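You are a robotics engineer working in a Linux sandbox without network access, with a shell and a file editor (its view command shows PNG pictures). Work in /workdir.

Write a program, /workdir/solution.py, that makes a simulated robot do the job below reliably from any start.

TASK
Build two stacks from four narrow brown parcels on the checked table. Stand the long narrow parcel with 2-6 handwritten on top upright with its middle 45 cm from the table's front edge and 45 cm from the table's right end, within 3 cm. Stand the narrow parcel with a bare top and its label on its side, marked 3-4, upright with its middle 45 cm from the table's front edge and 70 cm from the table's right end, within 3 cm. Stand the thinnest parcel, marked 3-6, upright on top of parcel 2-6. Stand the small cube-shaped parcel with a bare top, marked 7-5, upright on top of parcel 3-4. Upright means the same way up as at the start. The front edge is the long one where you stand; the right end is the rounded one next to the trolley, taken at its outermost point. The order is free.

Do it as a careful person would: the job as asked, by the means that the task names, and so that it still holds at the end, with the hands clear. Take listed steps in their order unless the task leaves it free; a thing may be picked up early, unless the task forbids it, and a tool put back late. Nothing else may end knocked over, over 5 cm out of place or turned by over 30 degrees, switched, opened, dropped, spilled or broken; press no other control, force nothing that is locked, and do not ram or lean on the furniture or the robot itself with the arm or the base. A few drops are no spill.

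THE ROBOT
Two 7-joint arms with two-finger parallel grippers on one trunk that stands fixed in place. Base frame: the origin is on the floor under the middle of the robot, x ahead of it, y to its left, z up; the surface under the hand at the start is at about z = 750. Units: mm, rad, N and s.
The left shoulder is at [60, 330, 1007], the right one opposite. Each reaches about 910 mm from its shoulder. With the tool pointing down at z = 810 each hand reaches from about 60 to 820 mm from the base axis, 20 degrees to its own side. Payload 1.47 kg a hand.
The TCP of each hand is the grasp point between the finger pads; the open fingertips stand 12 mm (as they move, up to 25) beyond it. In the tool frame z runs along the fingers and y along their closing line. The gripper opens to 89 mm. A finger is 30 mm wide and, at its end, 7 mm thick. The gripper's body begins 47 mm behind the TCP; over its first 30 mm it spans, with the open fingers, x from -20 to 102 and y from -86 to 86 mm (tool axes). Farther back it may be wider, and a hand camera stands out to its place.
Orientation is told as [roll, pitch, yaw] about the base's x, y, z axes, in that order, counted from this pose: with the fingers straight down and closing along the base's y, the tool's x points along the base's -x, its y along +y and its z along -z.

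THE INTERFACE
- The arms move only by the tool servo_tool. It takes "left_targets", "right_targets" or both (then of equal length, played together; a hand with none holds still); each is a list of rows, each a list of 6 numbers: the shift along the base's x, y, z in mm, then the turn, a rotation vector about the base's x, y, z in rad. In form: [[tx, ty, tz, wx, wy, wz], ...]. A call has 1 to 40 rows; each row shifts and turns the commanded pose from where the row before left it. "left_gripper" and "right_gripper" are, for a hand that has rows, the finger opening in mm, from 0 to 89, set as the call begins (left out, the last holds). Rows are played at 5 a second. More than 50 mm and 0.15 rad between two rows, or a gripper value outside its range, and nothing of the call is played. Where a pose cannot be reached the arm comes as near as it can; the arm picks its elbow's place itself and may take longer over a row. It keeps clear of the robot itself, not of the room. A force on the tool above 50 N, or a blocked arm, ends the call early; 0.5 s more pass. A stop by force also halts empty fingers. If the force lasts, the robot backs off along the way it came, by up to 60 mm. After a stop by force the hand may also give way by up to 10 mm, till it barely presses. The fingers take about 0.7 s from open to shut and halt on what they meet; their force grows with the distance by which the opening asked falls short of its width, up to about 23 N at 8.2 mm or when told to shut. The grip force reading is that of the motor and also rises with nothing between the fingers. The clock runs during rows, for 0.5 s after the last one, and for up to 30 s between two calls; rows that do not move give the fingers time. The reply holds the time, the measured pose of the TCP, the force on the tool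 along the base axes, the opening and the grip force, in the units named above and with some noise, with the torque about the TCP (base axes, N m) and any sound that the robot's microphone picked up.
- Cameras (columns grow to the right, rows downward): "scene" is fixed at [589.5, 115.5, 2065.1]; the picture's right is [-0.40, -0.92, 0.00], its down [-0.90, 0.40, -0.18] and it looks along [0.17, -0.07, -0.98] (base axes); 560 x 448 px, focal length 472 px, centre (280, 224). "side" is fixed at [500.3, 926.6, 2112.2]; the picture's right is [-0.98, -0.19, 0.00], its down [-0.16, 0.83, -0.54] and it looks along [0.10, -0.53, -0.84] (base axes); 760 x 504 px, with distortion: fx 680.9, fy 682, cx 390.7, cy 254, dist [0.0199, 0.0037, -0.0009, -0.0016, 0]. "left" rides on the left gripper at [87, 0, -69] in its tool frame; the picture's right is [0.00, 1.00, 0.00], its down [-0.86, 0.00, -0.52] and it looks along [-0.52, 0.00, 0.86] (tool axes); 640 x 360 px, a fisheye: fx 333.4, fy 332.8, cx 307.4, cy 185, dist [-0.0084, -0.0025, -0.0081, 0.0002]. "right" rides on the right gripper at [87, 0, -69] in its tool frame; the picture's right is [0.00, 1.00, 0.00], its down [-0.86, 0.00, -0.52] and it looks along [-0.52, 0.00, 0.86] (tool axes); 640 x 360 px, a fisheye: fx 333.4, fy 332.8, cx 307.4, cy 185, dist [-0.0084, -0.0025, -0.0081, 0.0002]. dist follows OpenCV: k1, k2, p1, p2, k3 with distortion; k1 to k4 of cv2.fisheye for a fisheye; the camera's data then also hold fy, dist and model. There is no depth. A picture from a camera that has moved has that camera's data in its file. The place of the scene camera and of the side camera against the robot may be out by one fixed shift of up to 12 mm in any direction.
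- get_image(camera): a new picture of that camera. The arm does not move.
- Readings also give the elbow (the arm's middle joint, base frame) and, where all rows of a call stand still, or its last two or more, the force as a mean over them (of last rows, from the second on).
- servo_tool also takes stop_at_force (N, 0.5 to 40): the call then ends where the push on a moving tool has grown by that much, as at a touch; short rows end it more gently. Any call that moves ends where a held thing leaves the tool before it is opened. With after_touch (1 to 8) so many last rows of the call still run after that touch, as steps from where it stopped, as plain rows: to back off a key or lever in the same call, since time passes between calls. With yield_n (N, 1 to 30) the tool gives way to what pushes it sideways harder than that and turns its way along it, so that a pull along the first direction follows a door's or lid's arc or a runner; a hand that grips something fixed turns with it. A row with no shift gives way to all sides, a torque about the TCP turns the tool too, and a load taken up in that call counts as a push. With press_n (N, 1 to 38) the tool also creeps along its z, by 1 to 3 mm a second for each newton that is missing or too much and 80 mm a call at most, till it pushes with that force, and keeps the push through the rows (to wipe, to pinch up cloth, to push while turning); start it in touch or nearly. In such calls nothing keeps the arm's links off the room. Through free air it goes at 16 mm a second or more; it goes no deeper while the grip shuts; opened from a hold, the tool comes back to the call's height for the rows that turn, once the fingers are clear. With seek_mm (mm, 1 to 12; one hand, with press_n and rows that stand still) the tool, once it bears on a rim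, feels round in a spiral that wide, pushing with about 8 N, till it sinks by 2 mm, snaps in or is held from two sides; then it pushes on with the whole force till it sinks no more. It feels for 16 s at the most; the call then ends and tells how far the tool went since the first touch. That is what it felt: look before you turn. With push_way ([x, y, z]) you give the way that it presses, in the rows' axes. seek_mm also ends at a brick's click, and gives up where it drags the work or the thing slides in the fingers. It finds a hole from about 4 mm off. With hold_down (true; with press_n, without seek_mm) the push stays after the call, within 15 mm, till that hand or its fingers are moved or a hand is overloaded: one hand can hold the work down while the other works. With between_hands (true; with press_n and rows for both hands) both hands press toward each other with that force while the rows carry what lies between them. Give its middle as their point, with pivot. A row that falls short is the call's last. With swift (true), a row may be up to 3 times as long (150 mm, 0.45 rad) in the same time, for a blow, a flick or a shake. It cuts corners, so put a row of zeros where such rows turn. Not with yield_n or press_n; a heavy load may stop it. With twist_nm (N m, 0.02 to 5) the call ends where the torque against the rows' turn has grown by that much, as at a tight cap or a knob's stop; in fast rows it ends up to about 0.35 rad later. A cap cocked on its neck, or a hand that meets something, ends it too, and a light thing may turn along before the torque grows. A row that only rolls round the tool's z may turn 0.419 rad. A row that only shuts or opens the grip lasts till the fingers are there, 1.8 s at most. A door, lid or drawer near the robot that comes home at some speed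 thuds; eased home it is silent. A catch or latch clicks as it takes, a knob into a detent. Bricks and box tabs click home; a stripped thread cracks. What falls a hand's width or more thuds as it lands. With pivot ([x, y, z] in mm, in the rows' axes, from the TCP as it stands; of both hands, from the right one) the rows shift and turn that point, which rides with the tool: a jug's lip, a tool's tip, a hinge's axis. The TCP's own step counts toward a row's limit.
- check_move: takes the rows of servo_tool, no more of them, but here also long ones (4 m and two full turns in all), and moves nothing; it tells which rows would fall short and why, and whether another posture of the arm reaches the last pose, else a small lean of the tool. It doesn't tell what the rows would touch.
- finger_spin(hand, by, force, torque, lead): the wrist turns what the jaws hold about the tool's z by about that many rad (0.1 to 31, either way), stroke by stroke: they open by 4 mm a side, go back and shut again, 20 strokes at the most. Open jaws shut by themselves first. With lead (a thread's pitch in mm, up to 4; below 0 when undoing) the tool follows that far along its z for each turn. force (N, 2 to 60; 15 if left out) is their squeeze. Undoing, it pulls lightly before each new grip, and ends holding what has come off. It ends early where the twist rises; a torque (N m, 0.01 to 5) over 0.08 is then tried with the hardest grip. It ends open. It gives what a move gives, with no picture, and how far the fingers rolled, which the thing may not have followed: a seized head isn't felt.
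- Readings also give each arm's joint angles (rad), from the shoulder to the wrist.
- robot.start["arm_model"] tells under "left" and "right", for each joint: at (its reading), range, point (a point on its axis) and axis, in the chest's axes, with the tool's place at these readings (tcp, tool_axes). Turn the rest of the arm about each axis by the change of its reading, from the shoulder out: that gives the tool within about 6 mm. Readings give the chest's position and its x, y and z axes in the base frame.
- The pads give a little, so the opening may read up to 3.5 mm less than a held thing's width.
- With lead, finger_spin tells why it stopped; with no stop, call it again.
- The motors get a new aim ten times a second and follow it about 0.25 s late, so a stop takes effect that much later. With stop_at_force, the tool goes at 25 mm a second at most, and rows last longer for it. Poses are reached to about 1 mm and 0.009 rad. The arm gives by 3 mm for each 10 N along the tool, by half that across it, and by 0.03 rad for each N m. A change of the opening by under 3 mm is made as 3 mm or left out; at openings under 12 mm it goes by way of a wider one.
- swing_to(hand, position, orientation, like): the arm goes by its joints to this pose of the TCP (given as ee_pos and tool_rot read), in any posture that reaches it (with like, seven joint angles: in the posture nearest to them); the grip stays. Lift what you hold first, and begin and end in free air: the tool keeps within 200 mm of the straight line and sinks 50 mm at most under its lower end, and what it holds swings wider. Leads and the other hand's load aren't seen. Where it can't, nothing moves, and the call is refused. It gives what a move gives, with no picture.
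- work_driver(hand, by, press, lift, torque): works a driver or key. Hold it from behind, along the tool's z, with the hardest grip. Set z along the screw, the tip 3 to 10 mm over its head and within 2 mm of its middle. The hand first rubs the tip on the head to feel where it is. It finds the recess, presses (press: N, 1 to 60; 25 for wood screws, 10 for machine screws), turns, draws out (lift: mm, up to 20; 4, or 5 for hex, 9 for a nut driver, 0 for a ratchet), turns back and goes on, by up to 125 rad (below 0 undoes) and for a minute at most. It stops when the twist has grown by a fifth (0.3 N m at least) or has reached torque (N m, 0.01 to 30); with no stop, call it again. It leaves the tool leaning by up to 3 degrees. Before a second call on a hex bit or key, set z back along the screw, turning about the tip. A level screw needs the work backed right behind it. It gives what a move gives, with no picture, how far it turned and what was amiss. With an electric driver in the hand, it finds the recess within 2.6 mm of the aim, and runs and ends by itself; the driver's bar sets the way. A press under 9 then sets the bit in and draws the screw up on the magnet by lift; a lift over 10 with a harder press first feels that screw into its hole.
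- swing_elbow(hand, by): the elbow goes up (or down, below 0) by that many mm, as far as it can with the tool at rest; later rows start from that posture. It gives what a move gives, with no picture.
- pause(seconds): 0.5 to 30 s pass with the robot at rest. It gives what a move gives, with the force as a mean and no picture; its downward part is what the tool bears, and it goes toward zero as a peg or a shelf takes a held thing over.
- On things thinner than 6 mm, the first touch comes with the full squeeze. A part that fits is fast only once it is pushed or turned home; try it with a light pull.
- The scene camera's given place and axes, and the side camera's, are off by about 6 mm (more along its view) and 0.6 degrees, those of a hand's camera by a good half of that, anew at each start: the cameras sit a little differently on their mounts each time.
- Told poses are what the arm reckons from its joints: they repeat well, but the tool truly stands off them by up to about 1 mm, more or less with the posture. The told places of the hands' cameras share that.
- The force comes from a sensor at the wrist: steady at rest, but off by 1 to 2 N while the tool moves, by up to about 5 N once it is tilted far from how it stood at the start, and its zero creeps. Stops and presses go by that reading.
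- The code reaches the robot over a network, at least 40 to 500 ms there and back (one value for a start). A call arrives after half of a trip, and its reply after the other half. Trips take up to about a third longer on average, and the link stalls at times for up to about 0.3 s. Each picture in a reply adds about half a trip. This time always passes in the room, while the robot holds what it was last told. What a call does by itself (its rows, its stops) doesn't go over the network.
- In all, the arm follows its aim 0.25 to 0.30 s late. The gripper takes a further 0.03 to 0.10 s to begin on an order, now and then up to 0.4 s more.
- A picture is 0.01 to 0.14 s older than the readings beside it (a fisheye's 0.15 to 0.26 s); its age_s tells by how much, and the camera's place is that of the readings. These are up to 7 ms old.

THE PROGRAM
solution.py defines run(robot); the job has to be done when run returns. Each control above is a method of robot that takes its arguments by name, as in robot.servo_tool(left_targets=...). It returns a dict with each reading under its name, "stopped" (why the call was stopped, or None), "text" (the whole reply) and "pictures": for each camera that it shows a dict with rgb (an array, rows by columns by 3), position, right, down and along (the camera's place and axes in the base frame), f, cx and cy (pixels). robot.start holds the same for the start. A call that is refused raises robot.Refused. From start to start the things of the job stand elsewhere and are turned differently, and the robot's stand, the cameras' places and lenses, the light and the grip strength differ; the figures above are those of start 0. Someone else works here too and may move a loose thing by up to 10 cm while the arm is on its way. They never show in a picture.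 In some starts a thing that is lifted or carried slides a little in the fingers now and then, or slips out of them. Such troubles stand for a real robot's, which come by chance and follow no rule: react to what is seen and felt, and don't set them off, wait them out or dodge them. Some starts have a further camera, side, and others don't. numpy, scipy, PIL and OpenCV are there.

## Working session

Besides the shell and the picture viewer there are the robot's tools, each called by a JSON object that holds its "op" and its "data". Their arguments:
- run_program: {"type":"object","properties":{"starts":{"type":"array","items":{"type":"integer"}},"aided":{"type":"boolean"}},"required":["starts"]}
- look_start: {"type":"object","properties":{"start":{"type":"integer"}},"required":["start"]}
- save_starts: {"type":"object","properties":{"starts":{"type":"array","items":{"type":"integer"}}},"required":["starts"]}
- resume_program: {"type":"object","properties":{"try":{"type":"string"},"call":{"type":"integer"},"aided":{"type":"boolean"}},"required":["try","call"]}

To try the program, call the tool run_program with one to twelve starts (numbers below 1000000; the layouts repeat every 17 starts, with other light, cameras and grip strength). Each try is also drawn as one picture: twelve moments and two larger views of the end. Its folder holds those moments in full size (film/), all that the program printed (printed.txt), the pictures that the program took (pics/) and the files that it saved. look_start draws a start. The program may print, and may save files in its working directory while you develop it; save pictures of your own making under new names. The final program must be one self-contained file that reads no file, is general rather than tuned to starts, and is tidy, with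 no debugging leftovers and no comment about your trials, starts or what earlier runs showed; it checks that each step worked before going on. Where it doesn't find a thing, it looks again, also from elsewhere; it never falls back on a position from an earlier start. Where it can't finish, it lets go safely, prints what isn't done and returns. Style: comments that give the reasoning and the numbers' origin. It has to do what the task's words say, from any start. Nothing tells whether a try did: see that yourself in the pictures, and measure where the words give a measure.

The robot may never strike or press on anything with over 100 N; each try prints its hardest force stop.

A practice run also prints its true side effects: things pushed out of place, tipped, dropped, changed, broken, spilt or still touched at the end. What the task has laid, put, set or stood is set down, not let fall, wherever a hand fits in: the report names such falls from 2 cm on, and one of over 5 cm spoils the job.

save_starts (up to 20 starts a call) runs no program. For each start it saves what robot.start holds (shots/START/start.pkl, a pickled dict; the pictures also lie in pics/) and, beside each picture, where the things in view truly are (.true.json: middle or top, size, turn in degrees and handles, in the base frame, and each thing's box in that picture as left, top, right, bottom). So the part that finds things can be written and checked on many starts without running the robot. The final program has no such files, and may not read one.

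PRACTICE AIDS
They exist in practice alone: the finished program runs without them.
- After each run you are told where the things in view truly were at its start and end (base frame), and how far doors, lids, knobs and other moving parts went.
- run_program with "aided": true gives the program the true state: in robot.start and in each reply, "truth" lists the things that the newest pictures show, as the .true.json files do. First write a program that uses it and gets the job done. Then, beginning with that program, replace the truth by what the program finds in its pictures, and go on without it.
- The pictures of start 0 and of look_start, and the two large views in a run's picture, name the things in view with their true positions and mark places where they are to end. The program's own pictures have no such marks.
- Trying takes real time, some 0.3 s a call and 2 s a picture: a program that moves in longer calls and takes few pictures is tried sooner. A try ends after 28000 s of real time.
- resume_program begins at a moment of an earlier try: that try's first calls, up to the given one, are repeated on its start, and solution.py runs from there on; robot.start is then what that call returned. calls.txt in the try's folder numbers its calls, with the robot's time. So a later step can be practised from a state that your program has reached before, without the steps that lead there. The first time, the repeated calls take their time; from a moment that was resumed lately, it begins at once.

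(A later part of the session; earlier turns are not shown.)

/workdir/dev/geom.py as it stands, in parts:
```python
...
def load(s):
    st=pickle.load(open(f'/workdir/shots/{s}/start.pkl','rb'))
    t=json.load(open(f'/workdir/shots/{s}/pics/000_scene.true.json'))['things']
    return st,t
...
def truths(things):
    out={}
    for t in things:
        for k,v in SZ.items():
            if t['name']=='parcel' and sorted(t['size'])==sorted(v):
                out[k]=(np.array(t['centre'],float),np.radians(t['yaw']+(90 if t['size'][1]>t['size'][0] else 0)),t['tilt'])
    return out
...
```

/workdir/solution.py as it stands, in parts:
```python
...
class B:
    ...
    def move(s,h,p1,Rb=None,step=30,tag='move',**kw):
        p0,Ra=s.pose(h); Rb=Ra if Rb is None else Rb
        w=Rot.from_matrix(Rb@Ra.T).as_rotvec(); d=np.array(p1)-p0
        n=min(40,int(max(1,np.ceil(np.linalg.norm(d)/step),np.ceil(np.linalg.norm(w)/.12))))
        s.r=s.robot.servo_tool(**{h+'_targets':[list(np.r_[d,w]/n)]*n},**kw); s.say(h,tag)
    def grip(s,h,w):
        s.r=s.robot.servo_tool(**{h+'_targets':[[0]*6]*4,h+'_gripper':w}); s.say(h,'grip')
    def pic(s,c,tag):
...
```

View /tmp/f.png

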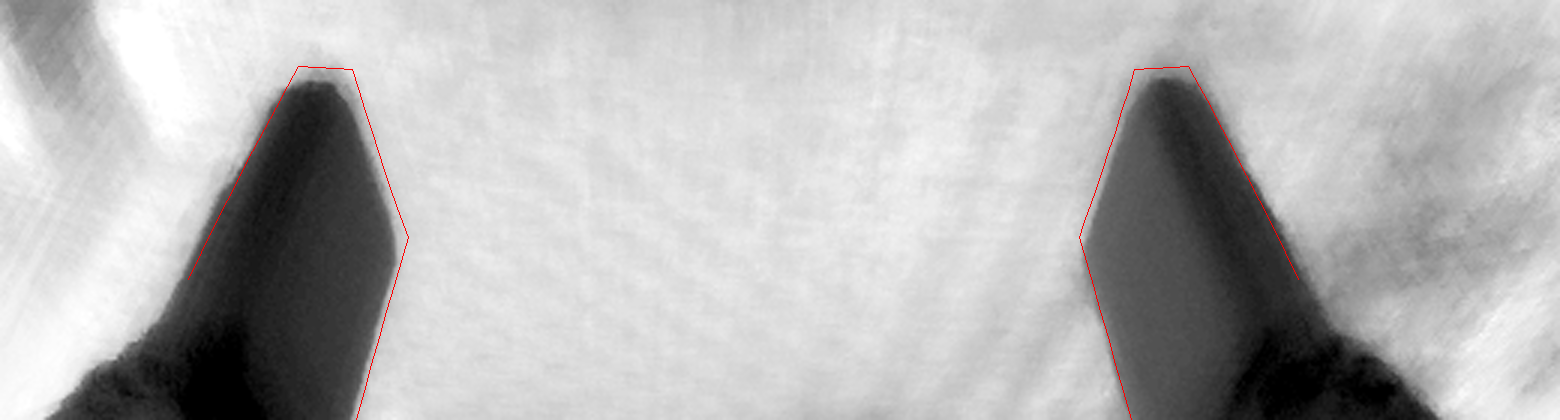

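```bash
cd /workdir; cp solution.py dev/aided1.py; cat > dev/vision.py <<'E'
import itertools
from dataclasses import dataclass, replace

import cv2
import numpy as np
from scipy.spatial.transform import Rotation

TABLE_Z = 750.0
OPEN = 89.0
SIZES = {"2-6": (170.0, 70.0, 120.0), "3-4": (149.0, 79.0, 120.0),
         "3-6": (122.0, 48.0, 120.0), "7-5": (94.0, 81.0, 90.0)}
STANDS_ON = {"3-6": "2-6", "7-5": "3-4"}
LABEL_ON_TOP = ("2-6", "3-6")
TOOL_AT_ZERO = np.diag([-1.0, 1.0, -1.0])


def turn_z(angle):
    c, s = np.cos(angle), np.sin(angle)
    m = np.zeros(np.shape(angle) + (3, 3))
    m[..., 0, 0], m[..., 0, 1], m[..., 1, 0], m[..., 1, 1], m[..., 2, 2] = c, -s, s, c, 1
    return m


def ramp(x, zero, one):
    return np.clip((x - zero) / (one - zero), 0, 1)


def climb(score, start, steps, halvings):
    """Pattern search"""
    x = np.array(start, float)
    offsets = np.array(sorted(itertools.product(*[(0, -s, s) if s else (0,) for s in steps]),
                              key=np.count_nonzero))
    for _ in range(halvings + 1):
        for _ in range(12):
            values = score(x + offsets)
            best = int(np.argmax(values))
            x += offsets[best]
            if best == 0:
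                break
        offsets = offsets / 2
    return x, float(values[best])


def sample(image, pixels):
    flat = pixels.reshape(-1, 2).astype(np.float32)
    count = len(flat)
    padded = np.concatenate([flat, np.zeros((-count % 1024, 2), np.float32)]).reshape(-1, 1024, 2)
    values = cv2.remap(image, padded, None, cv2.INTER_LINEAR)
    return values.reshape((-1,) + image.shape[2:])[:count].reshape(pixels.shape[:-1] + image.shape[2:])


@dataclass
class Box:
    size: tuple
    x: float
    y: float
    z: float
    yaw: float
    fit: float = 0.0

    @property
    def xy(self):
        return np.array([self.x, self.y])

    @property
    def top(self):
        return self.z + self.size[2]

    def to_base(self, unit):
        """Points given as -1..1 along each of the box's axes."""
        local = np.asarray(unit) * np.array(self.size) / 2
        return local @ turn_z(self.yaw).T + [self.x, self.y, self.z + self.size[2] / 2]

    def distance(self, points):
        local = (points - self.to_base([0, 0, 0])) @ turn_z(self.yaw)
        q = np.abs(local) - np.array(self.size) / 2
        return np.linalg.norm(np.maximum(q, 0), axis=-1) + np.minimum(q.max(-1), 0)


def unit_edges(count=10):
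    points, along, faces = [], [], []
    eye = np.eye(3)
    for axis in range(3):
        for i, j in itertools.product((-1, 1), repeat=2):
            a, b = i * eye[(axis + 1) % 3], j * eye[(axis + 2) % 3]
            for t in np.linspace(-0.85, 0.85, count):
                points.append(a + b + t * eye[axis])
                along.append(eye[axis])
                faces.append((a, b))
    return np.array(points), np.array(along), np.array(faces)


EDGE_POINTS, EDGE_ALONG, EDGE_FACES = unit_edges()
CORNERS = np.array(list(itertools.product((-1, 1), repeat=3)), float)


class Camera:
    def __init__(self, picture, shift=np.zeros(3)):
        self.axes = np.array([picture[k] for k in ("right", "down", "along")], float)
        self.position = np.array(picture["position"], float) + shift @ self.axes
        self.focal = np.array([picture["f"], picture.get("fy", picture["f"])])
        self.centre = np.array([picture["cx"], picture["cy"]])
        self.dist = picture["dist"]

    def project(self, points):
        q = (points - self.position) @ self.axes.T
        r = np.hypot(q[..., 0], q[..., 1]) + 1e-9
        angle = np.arctan2(r, q[..., 2])
        bent = angle * np.polyval(np.r_[self.dist[::-1], 1], np.minimum(angle, 1.3) ** 2)
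        return q[..., :2] * (bent / r)[..., None] * self.focal + self.centre


FINGER_TIP = 10.5
def finger_outline(side, width):
    y = width / 2
    return np.array([[15, y + 8.5, -20], [15, y + 7, FINGER_TIP], [15, y, FINGER_TIP],
                     [-15, y, FINGER_TIP], [-15, y, -15]]) * [1, side, 1]


def camera_shift(shots):
    """shots: (picture, tcp, tool axes)"""
    light = np.max([s[0]["rgb"].max(2) for s in shots], 0).astype(np.float32)
    picture, tcp, axes, width = shots[-1]
    camera = Camera(picture)
    points, ahead = [], []
    for side in (-1, 1):
        corners = finger_outline(side, width)[::side] @ axes.T + tcp
        for a, b, count in zip(corners, corners[1:], (12, 4, 12, 12)[::side]):
            points.append(a + np.linspace(0.15, 0.85, count)[:, None] * (b - a))
            ahead.append(points[-1] + 0.01 * (b - a))
    points, ahead = np.concatenate(points), np.concatenate(ahead)
    tangent = camera.project(ahead) - camera.project(points)
    outward = tangent[:, ::-1] * [-1, 1] / np.linalg.norm(tangent, axis=1, keepdims=True)
    black = np.median(sample(light, camera.project(points) - 10 * outward))
    lit = ramp(light, 1.1 * black, 3 * black).astype(np.float32)
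    shift = np.zeros(3)
    for blur, step in ((6, 2.0), (3, 1.0), (1.5, 0.4)):
        soft = cv2.GaussianBlur(lit, (0, 0), blur / 1.5)

        def contrast(shifts):
            pixels = camera.project(points - (shifts @ camera.axes)[:, None])
            return (sample(soft, pixels + blur * outward) - sample(soft, pixels - blur * outward)).mean(1)
        shift, fit = climb(contrast, shift, [step] * 3, 2)
    return shift, fit


def table_grid(step, xs=(250, 1150), ys=(-750, 750)):
    x, y = np.meshgrid(np.arange(*xs, step), np.arange(*ys, step), indexing="ij")
    return np.stack([x, y, np.full(x.shape, TABLE_Z)], -1).astype(float)


def cloth_white(pictures):
    colours = []
    for picture in pictures:
        rgb = cv2.GaussianBlur(picture["rgb"].astype(np.float32), (0, 0), 1)
        colours.append(sample(rgb, Camera(picture).project(table_grid(5, (450, 950), (-350, 450)))).reshape(-1, 3))
    colours = np.concatenate(colours)
    colours = colours[colours.min(1) > 0] + 4
    colours = colours[colours.min(1) > np.median(colours.min(1))]
    paleness = colours[:, 0] * colours[:, 2] / colours[:, 1] ** 2
    low, high = np.percentile(paleness, [72, 88])
    return np.median(colours[(paleness >= low) & (paleness <= high)], 0)


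class View(Camera):
    def __init__(self, shot, white, shift):
        picture, tcp, axes, width = shot
        super().__init__(picture, shift)
        self.rgb = picture["rgb"]
        colour = np.log((cv2.GaussianBlur(picture["rgb"].astype(np.float32), (0, 0), 0.8) + 4) / white)
        red, blue = colour[..., 0] - colour[..., 1], colour[..., 2] - colour[..., 1]
        self.green = ramp(red, -0.04, -0.16).astype(np.float32)
        self.card = ramp(red - 0.25 * blue, 0.10, 0.22).astype(np.float32)
        self.blue = ramp(blue, 0.15, 0.3).astype(np.float32)
        self.clear = np.ones(red.shape, np.float32)
        for side in (-1, 1):
            hull = CORNERS * [17, 8, 35] + [0, side * (width / 2 + 6.5), -21]
            knuckle = CORNERS * [21, 20, 14] + [0, side * (width / 2 + 18), -32]
            for part in (hull, knuckle):
                self.fill(self.clear, part @ axes.T + tcp, 0)
        self.soft = {blur: cv2.GaussianBlur(self.card - self.green, (0, 0), blur / 2) for blur in (8, 4, 2)}

    def fill(self, image, points, value):
        cv2.fillConvexPoly(image, cv2.convexHull(self.project(points).round().astype(np.int32)), value)

    def clear_of(self, boxes):
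        mask = self.clear.copy()
        for box in boxes:
            self.fill(mask, box.to_base(np.vstack([CORNERS, EDGE_POINTS])), 0)
        return mask

    def outline(self, size, poses, blur, mask):
        """Summed contrast across the outline, and the outline's length."""
        half = np.array(size) / 2
        turn = turn_z(poses[:, 3])
        middle = poses[:, :3] + [0, 0, half[2]]
        eye = np.einsum("ni,nij->nj", self.position - middle, turn)
        rays = EDGE_POINTS * half - eye[:, None]
        facing = np.einsum("nki,kfi->nkf", rays, EDGE_FACES) < 0
        n, k = np.nonzero(facing[..., 0] != facing[..., 1])
        outward = np.cross(rays[n, k], EDGE_ALONG[k])
        length = np.linalg.norm(outward, axis=1)
        outward *= (np.sign((outward * EDGE_POINTS[k]).sum(1)) / length)[:, None]
        far = np.linalg.norm(rays[n, k], axis=1)
        local = EDGE_POINTS[k] * half + np.multiply.outer([-1, 1], outward * (blur * far / self.focal[0])[:, None])
        pixels = self.project(np.einsum("nij,snj->sni", turn[n], local) + middle[n])
        weight = sample(mask, pixels).min(0) * (EDGE_ALONG[k] @ half) * length / far ** 2
        inside, outside = sample(self.soft[blur], pixels)
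        return np.bincount(n, weight * (inside - outside), len(poses)), np.bincount(n, weight, len(poses))


def refine(box, views, others=(), free=(1, 1, 0, 1), blurs=(8, 4, 2)):
    masks = [v.clear_of(others) for v in views]
    pose = [box.x, box.y, box.z, box.yaw]
    for blur in blurs:
        def contrast(poses):
            sums = np.sum([v.outline(box.size, poses, blur, m) for v, m in zip(views, masks)], 0)
            return sums[0] / (sums[1] + 0.2)
        pose, fit = climb(contrast, pose, np.array([1, 1, 1, 0.015]) * free * blur / 2, 2 if blur == 2 else 1)
    return Box(box.size, *pose, fit)


STEP = 5
GRID = table_grid(STEP)


def hull(views, z, height):
    solid = np.full(GRID.shape[:2], np.nan, np.float32)
    for view in views:
        for level in (z + 8, z + height / 2, z + height - 8):
            pixels = view.project(GRID + [0, 0, level - TABLE_Z])
            solid = np.fmin(solid, np.where(sample(view.clear, pixels) > 0.99, 1 - sample(view.green, pixels), np.nan))
    return np.nan_to_num(solid, nan=0.4)


def candidates(solid, size, z, allowed, count):
    reach = int(np.hypot(*size[:2]) / 2 / STEP) + 5
    cells = np.stack(np.meshgrid(*[np.arange(-reach, reach + 1) * STEP] * 2, indexing="ij"), -1)
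    yaws = np.radians(np.arange(0, 180, 7.5))
    scores = []
    for yaw in yaws:
        out = (np.abs(cells @ turn_z(yaw)[:2, :2]) - np.array(size[:2]) / 2).max(-1)
        inside, ring = ramp(out, 0, -STEP), ramp(out, 0, STEP) * (out < 18)
        scores.append(cv2.filter2D(solid, -1, (inside / inside.sum() - ring / ring.sum()).astype(np.float32)))
    best, turn = np.where(allowed, np.max(scores, 0), 0), np.argmax(scores, 0)
    found = []
    while len(found) < count and best.max() > 0.35:
        cell = np.unravel_index(np.argmax(best), best.shape)
        found.append(Box(size, *GRID[cell][:2], z, yaws[turn[cell]], best[cell]))
        best[np.linalg.norm(GRID - GRID[cell], axis=-1) < 70] = 0
    return found
E
cat > dev/t4.py <<'E'
import sys,glob,time; sys.path.insert(0,'dev')
import geom
from vision import *
import pickle
np.set_printoptions(precision=1,suppress=True,linewidth=200)
def shot(pic,r,h): return (pic,np.array(r[h+'_ee_pos']),Rotation.from_euler('xyz',r[h+'_tool_rot']).as_matrix()@TOOL_AT_ZERO,r[h+'_width'])
def retold(s):
    p=dict(s[0]); p['position']=s[1]+s[2]@[87,0,-69.]
    for k,v in(('right',[0,1,0]),('down',[-.8557,0,-.5174]),('along',[-.5174,0,.8557])): p[k]=s[2]@v
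    return (p,)+s[1:]
E={}
for mode in('told','tcp'):
  E={}; S=[]
  f=retold if mode=='tcp' else (lambda s:s)
  for d in sorted(glob.glob('runs/00[45]*')):
    s=int(d.split('start')[1]); st,_=geom.load(s); log=pickle.load(open(d+'/log.pkl','rb'))
    for h in('left','right'):
        es=[e for e in log if e['cam']==h]
        shots=[f(shot(st['pictures'][h],st,h))]+[f(shot(e['pic'],e['read'],h)) for e in es[:2]]
        sh,fit=camera_shift(shots); w=cloth_white([x[0] for x in shots[:2]]); S.append(np.r_[sh,fit*10])
        for e in es:
            tag,n=e['tag'].split()
            if tag not in('high','low','near','around','gripped','left'): continue
            T=geom.truths(e['truth'])
            if n not in T: continue
            c,yaw,_=T[n]
            if np.linalg.norm(c[:2]-e['read'][h+'_ee_pos'][:2])>(20 if tag!='left' else 60) or c[2]>850: continue
            for cal in(0,1):
                v=View(f(shot(e['pic'],e['read'],h)),w,sh*cal)
                b=refine(Box(SIZES[n],c[0]+3,c[1]-3,750,yaw+.03),[v],free=(1,1,int(tag=='gripped'),1))
                a=e['read'][h+'_tool_rot'][2]+np.pi
                dd=(np.r_[b.xy-c[:2],0])@turn_z(a)
                E.setdefault((tag,n,cal),[]).append([dd[0],dd[1],b.z-750,np.degrees(b.yaw-yaw),b.fit*10])
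  print(mode,'shift mean',np.mean(S,0),'sd',np.std(S,0),np.min(S,0))
  for k in sorted(E):
    if k[2]==1 or k[0]=='low': print(k,len(E[k]),'mean',np.mean(E[k],0),'sd',np.std(E[k],0))
E
time python3 dev/t4.py
```

```text
told shift mean [-0.1 -0.4  1.3  7. ] sd [1.8 2.5 4.9 0.3] [-2.5 -5.1 -6.9  6.4]
('around', '2-6', 1) 7 mean [2.2 0.4 0.  0.8 7.4] sd [3.9 3.8 0.  2.8 0.9]
('around', '3-4', 1) 8 mean [-1.4 -1.1  0.   0.3  7.8] sd [0.4 3.6 0.  0.7 0.8]
('around', '3-6', 1) 9 mean [-1.1 -0.2  0.   0.9  8.2] sd [0.5 2.1 0.  1.9 1.7]
('around', '7-5', 1) 9 mean [-2.4  1.7  0.  -0.2  7.4] sd [0.9 2.7 0.  2.3 0.9]
('gripped', '2-6', 1) 7 mean [ 7.3  0.2 -7.4 -0.6 13.7] sd [2.4 0.3 0.7 0.3 1. ]
('gripped', '3-4', 1) 8 mean [-0.  -1.5 -5.4  0.5 10.3] sd [0.7 2.1 3.2 0.4 1.4]
('gripped', '3-6', 1) 9 mean [-0.7  0.4 -1.8  0.1 10.8] sd [0.4 1.3 2.6 0.3 1.2]
('gripped', '7-5', 1) 9 mean [-2.6  1.1 -7.8 -0.3  8.8] sd [1.5 0.9 1.6 1.  1. ]
('high', '2-6', 1) 9 mean [ 0.2  0.8  0.  -0.3 10.4] sd [0.9 1.2 0.  0.4 0.4]
('high', '3-4', 1) 9 mean [1.1 0.1 0.  0.  9.6] sd [0.6 1.  0.  0.9 0.6]
('high', '3-6', 1) 9 mean [-0.   0.5  0.   0.1  8.9] sd [1.2 1.6 0.  0.4 0.7]
('high', '7-5', 1) 9 mean [ 0.9  1.5  0.  -0.3  9.6] sd [1.1 1.8 0.  1.7 0.6]
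('left', '2-6', 1) 8 mean [-1.3 -0.5  0.  -0.3  6.9] sd [2.1 1.5 0.  1.7 1.1]
('left', '3-4', 1) 8 mean [-1.1 -1.2  0.   0.1  6.9] sd [0.8 1.8 0.  0.7 0.7]
('left', '3-6', 1) 1 mean [-0.   5.4  0.   6.4  4.6] sd [0. 0. 0. 0. 0.]
('low', '2-6', 0) 9 mean [0.1 1.  0.  0.  9.6] sd [3.2 2.  0.  0.8 1.5]
('low', '2-6', 1) 9 mean [-1.   1.4  0.  -0.5  8.2] sd [0.7 0.5 0.  0.9 0.9]
('low', '3-4', 0) 9 mean [-0.9 -1.4  0.   0.2  7.8] sd [3.6 1.9 0.  0.4 1.1]
('low', '3-4', 1) 9 mean [-0.5 -0.6  0.  -0.4  6.4] sd [0.5 1.4 0.  1.8 0.9]
('low', '3-6', 0) 9 mean [0.1 0.2 0.  0.4 8.7] sd [2.6 1.8 0.  0.8 1.9]
('low', '3-6', 1) 9 mean [-0.8 -0.2  0.   0.5  9.3] sd [0.9 1.1 0.  0.4 0.5]
('low', '7-5', 0) 8 mean [-2.   1.4  0.  -0.4  7.6] sd [1.7 2.  0.  1.5 1.6]
('low', '7-5', 1) 8 mean [1.8 0.8 0.  0.7 6.7] sd [1.  2.9 0.  2.4 0.4]
('near', '2-6', 1) 7 mean [-1.6  0.5  0.  -0.   8.6] sd [0.8 2.  0.  0.2 0.6]
('near', '3-4', 1) 8 mean [-0.7  0.2  0.  -0.1  7.8] sd [0.5 2.3 0.  0.4 0.7]
('near', '3-6', 1) 9 mean [-0.8 -0.4  0.   0.7  8.9] sd [0.7 0.8 0.  0.5 1.1]
('near', '7-5', 1) 9 mean [-2.   1.2  0.   0.5  6.6] sd [1.7 3.4 0.  1.3 0.7]
tcp shift mean [-0.1 -0.   1.5  7.1] sd [1.8 2.1 4.9 0.3] [-3.1 -3.8 -6.9  6.4]
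('around', '2-6', 1) 7 mean [ 0.7 -0.7  0.   1.7  7.4] sd [3.5 4.1 0.  2.9 1.4]
('around', '3-4', 1) 8 mean [-0.6 -0.7  0.  -0.2  7.6] sd [2.7 3.3 0.  1.  1.1]
('around', '3-6', 1) 9 mean [-0.8 -0.2  0.   0.6  8.3] sd [0.4 1.9 0.  1.4 1.2]
('around', '7-5', 1) 9 mean [-2.8  0.2  0.  -0.5  7.4] sd [0.7 2.3 0.  1.9 1. ]
('gripped', '2-6', 1) 7 mean [ 7.8  0.2 -7.5 -0.7 13.5] sd [2.9 0.5 0.6 0.4 1. ]
('gripped', '3-4', 1) 8 mean [ 0.2 -1.7 -7.   0.6 10.3] sd [0.5 1.8 2.8 0.4 1.3]
('gripped', '3-6', 1) 9 mean [-0.1 -0.  -3.4  0.2 10.8] sd [0.5 1.3 2.4 0.5 1.1]
('gripped', '7-5', 1) 9 mean [-2.7  1.  -8.6 -0.2  8.8] sd [1.5 0.5 2.5 0.8 0.8]
('high', '2-6', 1) 9 mean [ 0.4  0.8  0.  -0.3 10.5] sd [0.9 1.1 0.  0.4 0.4]
('high', '3-4', 1) 9 mean [ 1.1  0.1  0.  -0.   9.6] sd [0.6 1.  0.  0.9 0.6]
('high', '3-6', 1) 9 mean [0.6 0.7 0.  0.1 8.9] sd [1.3 1.3 0.  0.4 0.7]
('high', '7-5', 1) 9 mean [ 0.7  1.   0.  -0.5  9.5] sd [1.2 1.7 0.  1.8 0.5]
('left', '2-6', 1) 8 mean [-0.5 -0.6  0.  -1.2  6.8] sd [2.8 1.3 0.  1.3 0.9]
('left', '3-4', 1) 8 mean [-1.6 -1.3  0.  -0.   6.8] sd [1.1 2.1 0.  0.6 0.4]
('left', '3-6', 1) 1 mean [0.3 5.8 0.  6.4 4.6] sd [0. 0. 0. 0. 0.]
('low', '2-6', 0) 9 mean [0.2 0.4 0.  0.  9.5] sd [3.3 2.2 0.  0.8 1.5]
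('low', '2-6', 1) 9 mean [-1.1  0.9  0.  -0.5  8.2] sd [0.7 1.4 0.  1.  0.8]
('low', '3-4', 0) 9 mean [-0.2 -0.4  0.  -0.3  7.7] sd [2.8 3.2 0.  1.4 1.3]
('low', '3-4', 1) 9 mean [-0.5 -0.1  0.  -0.3  6.4] sd [0.4 1.7 0.  1.6 0.9]
('low', '3-6', 0) 9 mean [ 0.7 -0.5  0.   0.5  8.6] sd [2.8 2.1 0.  0.9 2. ]
('low', '3-6', 1) 9 mean [-0.2  0.1  0.   0.5  9.4] sd [0.7 0.8 0.  0.3 0.5]
('low', '7-5', 0) 8 mean [-0.9  1.3  0.  -0.1  7.7] sd [1.9 2.6 0.  1.5 1.6]
('low', '7-5', 1) 8 mean [ 1.2  1.7  0.  -0.1  6.6] sd [1.7 2.5 0.  1.5 0.4]
('near', '2-6', 1) 7 mean [-1.1 -0.2  0.  -0.3  8.2] sd [0.5 1.7 0.  1.2 1. ]
('near', '3-4', 1) 8 mean [-0.8  0.3  0.   0.2  7.4] sd [0.5 2.1 0.  1.2 1. ]
('near', '3-6', 1) 9 mean [-0.4 -0.3  0.   0.7  8.9] sd [0.6 0.7 0.  0.4 0.9]
('near', '7-5', 1) 9 mean [-2.8  1.   0.   0.2  6.5] sd [1.5 3.1 0.  1.1 0.7]
real	0m28.503s
user	0m26.752s
sys	0m0.452s
```

```bash
cd /workdir; cat > dev/t5.py <<'E'
import sys,glob,time; sys.path.insert(0,'dev')
import geom
from vision import *
import pickle
def shot(pic,r,h): return (pic,np.array(r[h+'_ee_pos']),Rotation.from_euler('xyz',r[h+'_tool_rot']).as_matrix()@TOOL_AT_ZERO,r[h+'_width'])
d='runs/005_start6'; s=6; st,_=geom.load(s); log=pickle.load(open(d+'/log.pkl','rb')); tiles=[]
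for h in('right','left'):
    es=[e for e in log if e['cam']==h]
    shots=[shot(st['pictures'][h],st,h)]+[shot(e['pic'],e['read'],h) for e in es[:2]]
    sh,fit=camera_shift(shots); w=cloth_white([x[0] for x in shots[:2]])
    for e in es:
        tag,n=e['tag'].split()
        if tag!='low': continue
        c,yaw,_=geom.truths(e['truth'])[n]; v=View(shot(e['pic'],e['read'],h),w,sh); b=Box(SIZES[n],c[0],c[1],750,yaw)
        col=[]
        for im in(np.clip(v.rgb*1.7,0,255).astype(np.uint8),np.dstack([v.card*255,v.green*200,(1-v.clear)*255]).astype(np.uint8)):
            im=cv2.resize(im,None,fx=2,fy=2,interpolation=cv2.INTER_CUBIC)
            for p in v.project(b.to_base(EDGE_POINTS[EDGE_POINTS[:,2]==1])): cv2.circle(im,tuple(np.round(p*2+.5).astype(int)),1,(0,255,255),-1)
            col.append(im[150:,420:820])
        tiles.append(np.vstack(col))
cv2.imwrite('/tmp/f.png',np.hstack(tiles)[...,::-1])
E
python3 dev/t5.py
```

```text
(no output)
```

View /tmp/f.png

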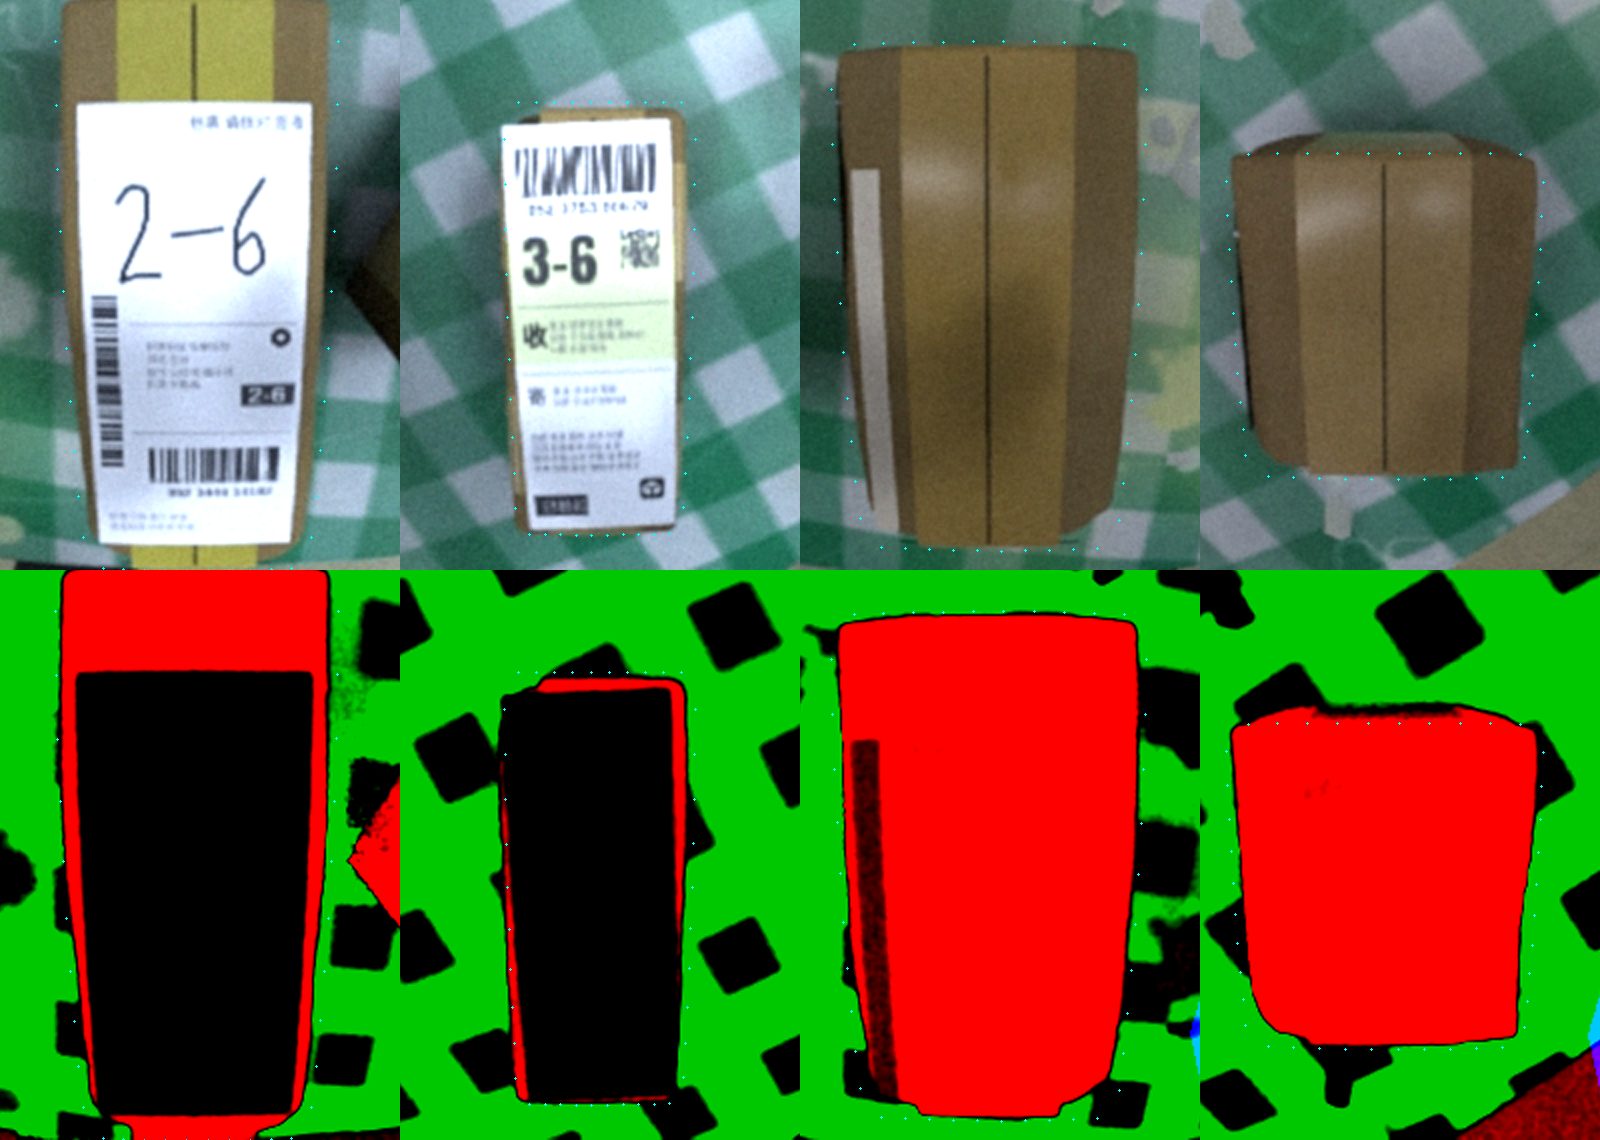

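```bash
cd /workdir; cat > dev/t6.py <<'E'
import sys,glob,time; sys.path.insert(0,'dev')
import geom
from vision import *
import pickle
np.set_printoptions(precision=1,suppress=True,linewidth=200)
def shot(pic,r,h): return (pic,np.array(r[h+'_ee_pos']),Rotation.from_euler('xyz',r[h+'_tool_rot']).as_matrix()@TOOL_AT_ZERO,r[h+'_width'])
E={}
for d in sorted(glob.glob('runs/00[45]*')):
    s=int(d.split('start')[1]); st,tt=geom.load(s); log=pickle.load(open(d+'/log.pkl','rb'))
    for h in('left','right'):
        es=[e for e in log if e['cam']==h]
        shots=[shot(st['pictures'][h],st,h)]+[shot(e['pic'],e['read'],h) for e in es[:2]]
        sh,fit=camera_shift(shots); w=cloth_white([x[0] for x in shots[:2]])
        for e in es:
            tag,n=e['tag'].split()
            if tag not in('high','low','near','gripped'): continue
            T=geom.truths(e['truth'])
            if n not in T: continue
            c,yaw,_=T[n]
            if np.linalg.norm(c[:2]-e['read'][h+'_ee_pos'][:2])>20 or c[2]>850: continue
            v=View(shot(e['pic'],e['read'],h),w,sh)
            best=None
            for dw in np.arange(-7,1,1.):
                sz=np.array(SIZES[n])+[-2,dw,0]
                b=refine(Box(tuple(sz),c[0],c[1],750,yaw),[v],blurs=(4,2))
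                if best is None or b.fit>best.fit: best=b
            b0=best
            for dl in np.arange(-7,2,1.):
                sz=(SIZES[n][0]+dl,b0.size[1],b0.size[2])
                b=refine(replace(b0,size=sz),[v],blurs=(4,2))
                if b.fit>best.fit: best=b
            b=best; dd=(np.r_[b.xy-c[:2],0])@turn_z(e['read'][h+'_tool_rot'][2]+np.pi)
            E.setdefault((n,tag),[]).append([b.size[0],b.size[1],dd[0],dd[1],np.degrees(b.yaw-yaw),b.fit*10])
for k in sorted(E): print(k,len(E[k]),'mean',np.mean(E[k],0),'sd',np.std(E[k],0))
E
time python3 dev/t6.py
```

```text
('2-6', 'gripped') 7 mean [166.4  63.3   1.3   0.   -0.2  12.6] sd [3.4 0.5 4.4 0.2 0.4 0.7]
('2-6', 'high') 9 mean [167.1  68.    0.9   0.5   0.1  12.4] sd [0.3 0.  1.  1.1 0.2 0.6]
('2-6', 'low') 9 mean [166.8  66.4   0.5  -0.1   0.1  12.6] sd [2.3 0.5 1.5 0.6 0.3 0.8]
('2-6', 'near') 7 mean [169.3  65.9  -1.2  -0.4   0.   13.1] sd [2.4 0.3 1.5 0.6 0.3 0.8]
('3-4', 'gripped') 8 mean [145.   72.9   0.5  -0.5   0.3   9.9] sd [3.  2.3 1.3 1.5 0.6 1.4]
('3-4', 'high') 9 mean [146.6  76.1   1.6   0.4  -0.1  12. ] sd [0.5 0.3 0.8 0.7 0.3 0.7]
('3-4', 'low') 9 mean [146.2  75.    0.7  -0.3   0.1  11.6] sd [1.9 0.  1.  0.3 0.2 1. ]
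('3-4', 'near') 8 mean [145.8  74.5   0.9  -0.4   0.   12.5] sd [3.1 0.7 1.9 0.3 0.3 1. ]
('3-6', 'gripped') 9 mean [117.1  45.9   1.4   0.    0.   10.9] sd [2.5 0.3 1.3 0.9 0.3 1.2]
('3-6', 'high') 9 mean [120.9  48.    0.2   0.5   0.1   9. ] sd [0.9 0.  1.3 1.7 0.4 0.7]
('3-6', 'low') 9 mean [119.4  47.    0.3  -0.    0.3  11. ] sd [1.  0.  0.8 1.1 0.4 0.4]
('3-6', 'near') 9 mean [118.6  46.6   1.   -0.2   0.2  11.5] sd [3.1 0.5 2.1 0.9 0.3 0.6]
('7-5', 'gripped') 9 mean [93.  74.6 -1.1  1.  -0.2  8.8] sd [2.8 1.3 2.3 1.4 1.3 1.4]
('7-5', 'high') 9 mean [91.4 76.6  0.8  1.4 -0.  13.3] sd [0.8 0.5 1.  0.9 0.4 0.4]
('7-5', 'low') 8 mean [90.  75.9  0.4  0.7 -0.3 11.4] sd [0.5 0.3 0.9 1.  0.5 0.4]
('7-5', 'near') 9 mean [91.3 74.7  0.1  0.5 -0.1 10.7] sd [2.  0.5 1.4 0.5 0.7 0.7]
real	0m29.386s
user	0m28.491s
sys	0m0.281s
```

```bash
cd /workdir; cat > dev/core.py <<'E'
"""Build two stacks from four narrow parcels on the checked table.

The hand cameras measure the table's edges and fit a box to each parcel.  The program then
makes one checked move at a time, always the next one that the latest measurements call
for, so a parcel that was shifted or has slipped is simply found and taken again.

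Units are mm and rad, in the robot's base frame.
"""
import itertools
from dataclasses import dataclass, replace

import cv2
import numpy as np
from scipy.spatial import cKDTree
from scipy.spatial.transform import Rotation

# ---------------------------------------------------------------------------- the job

TABLE_Z = 750.0
# Length, width and height as the outlines show them.  The edges are rounded and the sides
# bulge, so a parcel is up to BULGE wider between the fingers.
SIZES = {"2-6": (167.0, 66.5, 120.0), "3-4": (146.0, 75.0, 120.0),
         "3-6": (120.0, 47.0, 120.0), "7-5": (91.0, 76.0, 90.0)}
BULGE = 4.0
LABEL_ON_TOP = ("2-6", "3-6")
STANDS_ON = {"3-6": "2-6", "7-5": "3-4"}
FROM_FRONT = 450.0
FROM_RIGHT_END = {"2-6": 450.0, "3-4": 700.0}
SKIRT_ALLOWANCE = 18.0
PLACED = 6.0
CENTRED = 12.0

# -------------------------------------------------------------------------- the robot

OPEN = 89.0
SHOULDERS = {"left": np.array([60.0, 330.0, 1007.0]), "right": np.array([60.0, -330.0, 1007.0])}
SIDE = {"left": 1, "right": -1}
TOOL_AT_ZERO = np.diag([-1.0, 1.0, -1.0])
HOVER = 45.0
LIFT = 28.0
GOOD_FIT = 0.75


# --------------------------------------------------------------------------- geometry

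def turn_z(angle):
    """Rotation matrices about z, for one angle or an array of them."""
    c, s = np.cos(angle), np.sin(angle)
    m = np.zeros(np.shape(angle) + (3, 3))
    m[..., 0, 0], m[..., 0, 1], m[..., 1, 0], m[..., 1, 1], m[..., 2, 2] = c, -s, s, c, 1
    return m


def wrap(angle, period=2 * np.pi):
    return (angle + period / 2) % period - period / 2


def ramp(x, zero, one):
    """A soft threshold: 0 at `zero`, 1 at `one`."""
    return np.clip((x - zero) / (one - zero), 0, 1).astype(np.float32)


def climb(score, start, steps, halvings):
    """Maximise `score`, which rates many parameter rows at once, by a pattern search."""
    x = np.array(start, float)
    choices = [(0, -step, step) if step else (0,) for step in steps]
    offsets = np.array(list(itertools.product(*choices)), float)
    for _ in range(halvings + 1):
        for _ in range(12):
            values = score(x + offsets)
            best = int(np.argmax(values))
            x += offsets[best]
            if best == 0:
                break
        offsets /= 2
    return x, float(values[best])


def unit_edges():
    """Points on the 12 edges of a unit box, each with its edge's direction and two faces."""
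    eye = np.eye(3)
    rows = []
    for axis, i, j in itertools.product(range(3), (-1, 1), (-1, 1)):
        a, b = i * eye[(axis + 1) % 3], j * eye[(axis + 2) % 3]
        # The very corners are left out: they are dented.
        rows += [(a + b + t * eye[axis], eye[axis], a, b) for t in np.linspace(-0.85, 0.85, 10)]
    rows = np.array(rows)
    return rows[:, 0], rows[:, 1], rows[:, 2:]


EDGE_POINTS, EDGE_ALONG, EDGE_FACES = unit_edges()
CORNERS = np.array(list(itertools.product((-1, 1), repeat=3)), float)
WIREFRAME = np.vstack([CORNERS, EDGE_POINTS])


@dataclass(frozen=True)
class Box:
    """A parcel: the middle of its underside, the direction of its length, and how well it fits."""
    size: tuple
    x: float
    y: float
    z: float
    yaw: float
    fit: float = 0.0

    @property
    def xy(self):
        return np.array([self.x, self.y])

    @property
    def top(self):
        return self.z + self.size[2]

    def points(self, unit):
        """Base-frame points for coordinates that run from -1 to 1 along the box's axes."""
        local = np.asarray(unit) * self.size / 2
        return local @ turn_z(self.yaw).T + [self.x, self.y, self.z + self.size[2] / 2]

    def distance(self, points):
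        """How far points lie outside the box; below zero inside it."""
        beyond = np.abs((points - self.points([0, 0, 0])) @ turn_z(self.yaw)) - np.array(self.size) / 2
        return np.linalg.norm(np.maximum(beyond, 0), axis=-1) + np.minimum(beyond.max(-1), 0)

    def offset(self, other):
        return float(np.linalg.norm(self.xy - other.xy))

    def gap(self, other):
        """The space between two boxes; below zero where they overlap."""
        probe = np.vstack([WIREFRAME, WIREFRAME * 0.5])
        return min(self.distance(other.points(probe)).min(), other.distance(self.points(probe)).min())


@dataclass(frozen=True)
class Table:
    """Table coordinates: distance from the front edge and from the right end."""
    corner: np.ndarray
    yaw: float

    def to_base(self, local):
        return self.corner + np.asarray(local) @ turn_z(self.yaw)[:2, :2].T

    def to_local(self, xy):
        return (xy - self.corner) @ turn_z(self.yaw)[:2, :2]

    def holds(self, xy, margin):
        """Whether places lie on the table, whose round end falls back 125 mm to the corners."""
        back, left = np.moveaxis(self.to_local(xy), -1, 0)
        return (back > margin) & (left > margin + 125 * (back / 490 - 1) ** 2)


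# ----------------------------------------------------------------------------- seeing

def sample(image, pixels):
    """Interpolate an image at an array of (column, row) places; zero outside it."""
    flat = pixels.reshape(-1, 2).astype(np.float32)
    rows = np.concatenate([flat, np.zeros((-len(flat) % 1024 + 1024, 2), np.float32)]).reshape(-1, 1024, 2)
    values = cv2.remap(image, rows, None, cv2.INTER_LINEAR).reshape((-1,) + image.shape[2:])
    return values[:len(flat)].reshape(pixels.shape[:-1] + image.shape[2:])


def table_grid(step, xs, ys):
    x, y = np.meshgrid(np.arange(*xs, step), np.arange(*ys, step), indexing="ij")
    return np.stack([x, y, np.full(x.shape, TABLE_Z)], -1).astype(float)


CELL = 5
GRID = table_grid(CELL, (250, 1100), (-700, 750))


@dataclass(frozen=True)
class Shot:
    """A hand camera's picture with the state of that hand."""
    picture: dict
    tcp: np.ndarray
    axes: np.ndarray
    opening: float

    def from_tool(self, points):
        return points @ self.axes.T + self.tcp


class Camera:
    """OpenCV's fisheye model; `shift` corrects the told place, in the camera's own axes."""

    def __init__(self, picture, shift=np.zeros(3)):
        self.axes = np.array([picture[key] for key in ("right", "down", "along")], float)
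        self.position = np.array(picture["position"], float) + shift @ self.axes
        self.focal = np.array([picture["f"], picture["fy"]])
        self.centre = np.array([picture["cx"], picture["cy"]])
        self.bend = np.r_[picture["dist"][::-1], 1]

    def project(self, points):
        q = (points - self.position) @ self.axes.T
        r = np.hypot(q[..., 0], q[..., 1]) + 1e-9
        angle = np.arctan2(r, q[..., 2])
        # The polynomial only holds within the picture, up to about 1.3 rad.
        radius = angle * np.polyval(self.bend, np.minimum(angle, 1.3) ** 2)
        return q[..., :2] * (radius / r)[..., None] * self.focal + self.centre


def camera_shift(shots):
    """Find how a camera sits on its mount from the outline of its own open fingers.

    The widest parcel leaves only 4 mm on each side between the fingers, which is about as
    much as the camera's told place is off.  Over several pictures only the fingers stay dark.
    """
    light = np.max([shot.picture["rgb"].max(2) for shot in shots], 0).astype(np.float32)
    shot = shots[-1]
    camera = Camera(shot.picture)
    # A finger is 30 mm wide and 7 mm thick; its rounded tip shows 10.5 mm beyond the TCP.
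    finger = np.array([[15, 8.5, -20], [15, 7, 10.5], [15, 0, 10.5], [-15, 0, 10.5], [-15, 0, -15]])
    points, ahead = [], []
    for side in (-1, 1):
        corners = shot.from_tool((finger + [0, shot.opening / 2, 0]) * [1, side, 1])[::side]
        for a, b, count in zip(corners, corners[1:], (12, 4, 12, 12)[::side]):
            points.append(a + np.linspace(0.15, 0.85, count)[:, None] * (b - a))
            ahead.append(points[-1] + 0.01 * (b - a))
    points, ahead = np.concatenate(points), np.concatenate(ahead)
    tangent = camera.project(ahead) - camera.project(points)
    outward = tangent[:, ::-1] * [-1, 1] / np.linalg.norm(tangent, axis=1, keepdims=True)
    black = np.median(sample(light, camera.project(points) - 10 * outward))
    lit = ramp(light, 1.1 * black, 3 * black)

    shift = np.zeros(3)
    for blur in (6, 3, 1.5):
        soft = cv2.GaussianBlur(lit, (0, 0), blur / 1.5)

        def contrast(shifts):
            pixels = camera.project(points - (shifts @ camera.axes)[:, None])
            return (sample(soft, pixels + blur * outward) - sample(soft, pixels - blur * outward)).mean(1)

        shift, _ = climb(contrast, shift, [blur / 3] * 3, 2)
    return shift


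def cloth_white(shots):
    """The colour of the cloth's white checks in this camera and this light."""
    area = table_grid(CELL, (450, 950), (-350, 450)).reshape(-1, 3)
    colours = np.concatenate([sample(cv2.GaussianBlur(shot.picture["rgb"].astype(np.float32), (0, 0), 1),
                                     Camera(shot.picture).project(area)) for shot in shots])
    colours = colours[colours.min(1) > 0] + 4
    colours = colours[colours.min(1) > np.median(colours.min(1))]
    # The white checks are a quarter of the cloth: the least green half of its brighter half.
    paleness = colours[:, 0] * colours[:, 2] / colours[:, 1] ** 2
    low, high = np.percentile(paleness, [72, 88])
    return np.median(colours[(paleness >= low) & (paleness <= high)], 0)


class View(Camera):
    """A picture sorted into green cloth, cardboard and blue; white is none of them."""

    def __init__(self, shot, white, shift):
        super().__init__(shot.picture, shift)
        smooth = cv2.GaussianBlur(shot.picture["rgb"].astype(np.float32), (0, 0), 0.8)
        colour = np.log((smooth + 4) / white)
        # Log ratios to green don't change with shade.  As (red, blue), the green checks have
        # (-0.3 to -1, -0.2), cardboard (0.2, -0.5), tape (0.05, -0.8), stains (0, -0.35).
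        red, blue = colour[..., 0] - colour[..., 1], colour[..., 2] - colour[..., 1]
        self.green = ramp(red, -0.04, -0.16)
        self.card = ramp(red - 0.25 * blue, 0.10, 0.22)
        self.blue = ramp(blue, 0.15, 0.30)
        self.backdrop = np.maximum(self.green, self.blue)
        self.soft = {blur: cv2.GaussianBlur(self.card - self.backdrop, (0, 0), blur / 2) for blur in (10, 5, 3)}
        # Where the fingers and their knuckles are not in the way.
        self.clear = np.ones(red.shape, np.float32)
        for side in (-1, 1):
            for half, middle in (([17, 8, 35], [0, 6.5, -21]), ([21, 20, 14], [0, 18, -32])):
                part = (CORNERS * half + middle + [0, shot.opening / 2, 0]) * [1, side, 1]
                self.blank(self.clear, shot.from_tool(part))

    def blank(self, mask, points):
        cv2.fillConvexPoly(mask, cv2.convexHull(self.project(points).round().astype(np.int32)), 0)

    def clear_of(self, boxes):
        mask = self.clear.copy()
        for box in boxes:
            self.blank(mask, box.points(WIREFRAME))
        return mask

    def read(self, image, points, mask=None):
        """An image's values where these points show; NaN where they are hidden."""
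        pixels = self.project(points)
        seen = sample(self.clear if mask is None else mask, pixels) > 0.99
        return np.where(seen, sample(image, pixels), np.nan)

    def outline(self, size, poses, blur, mask):
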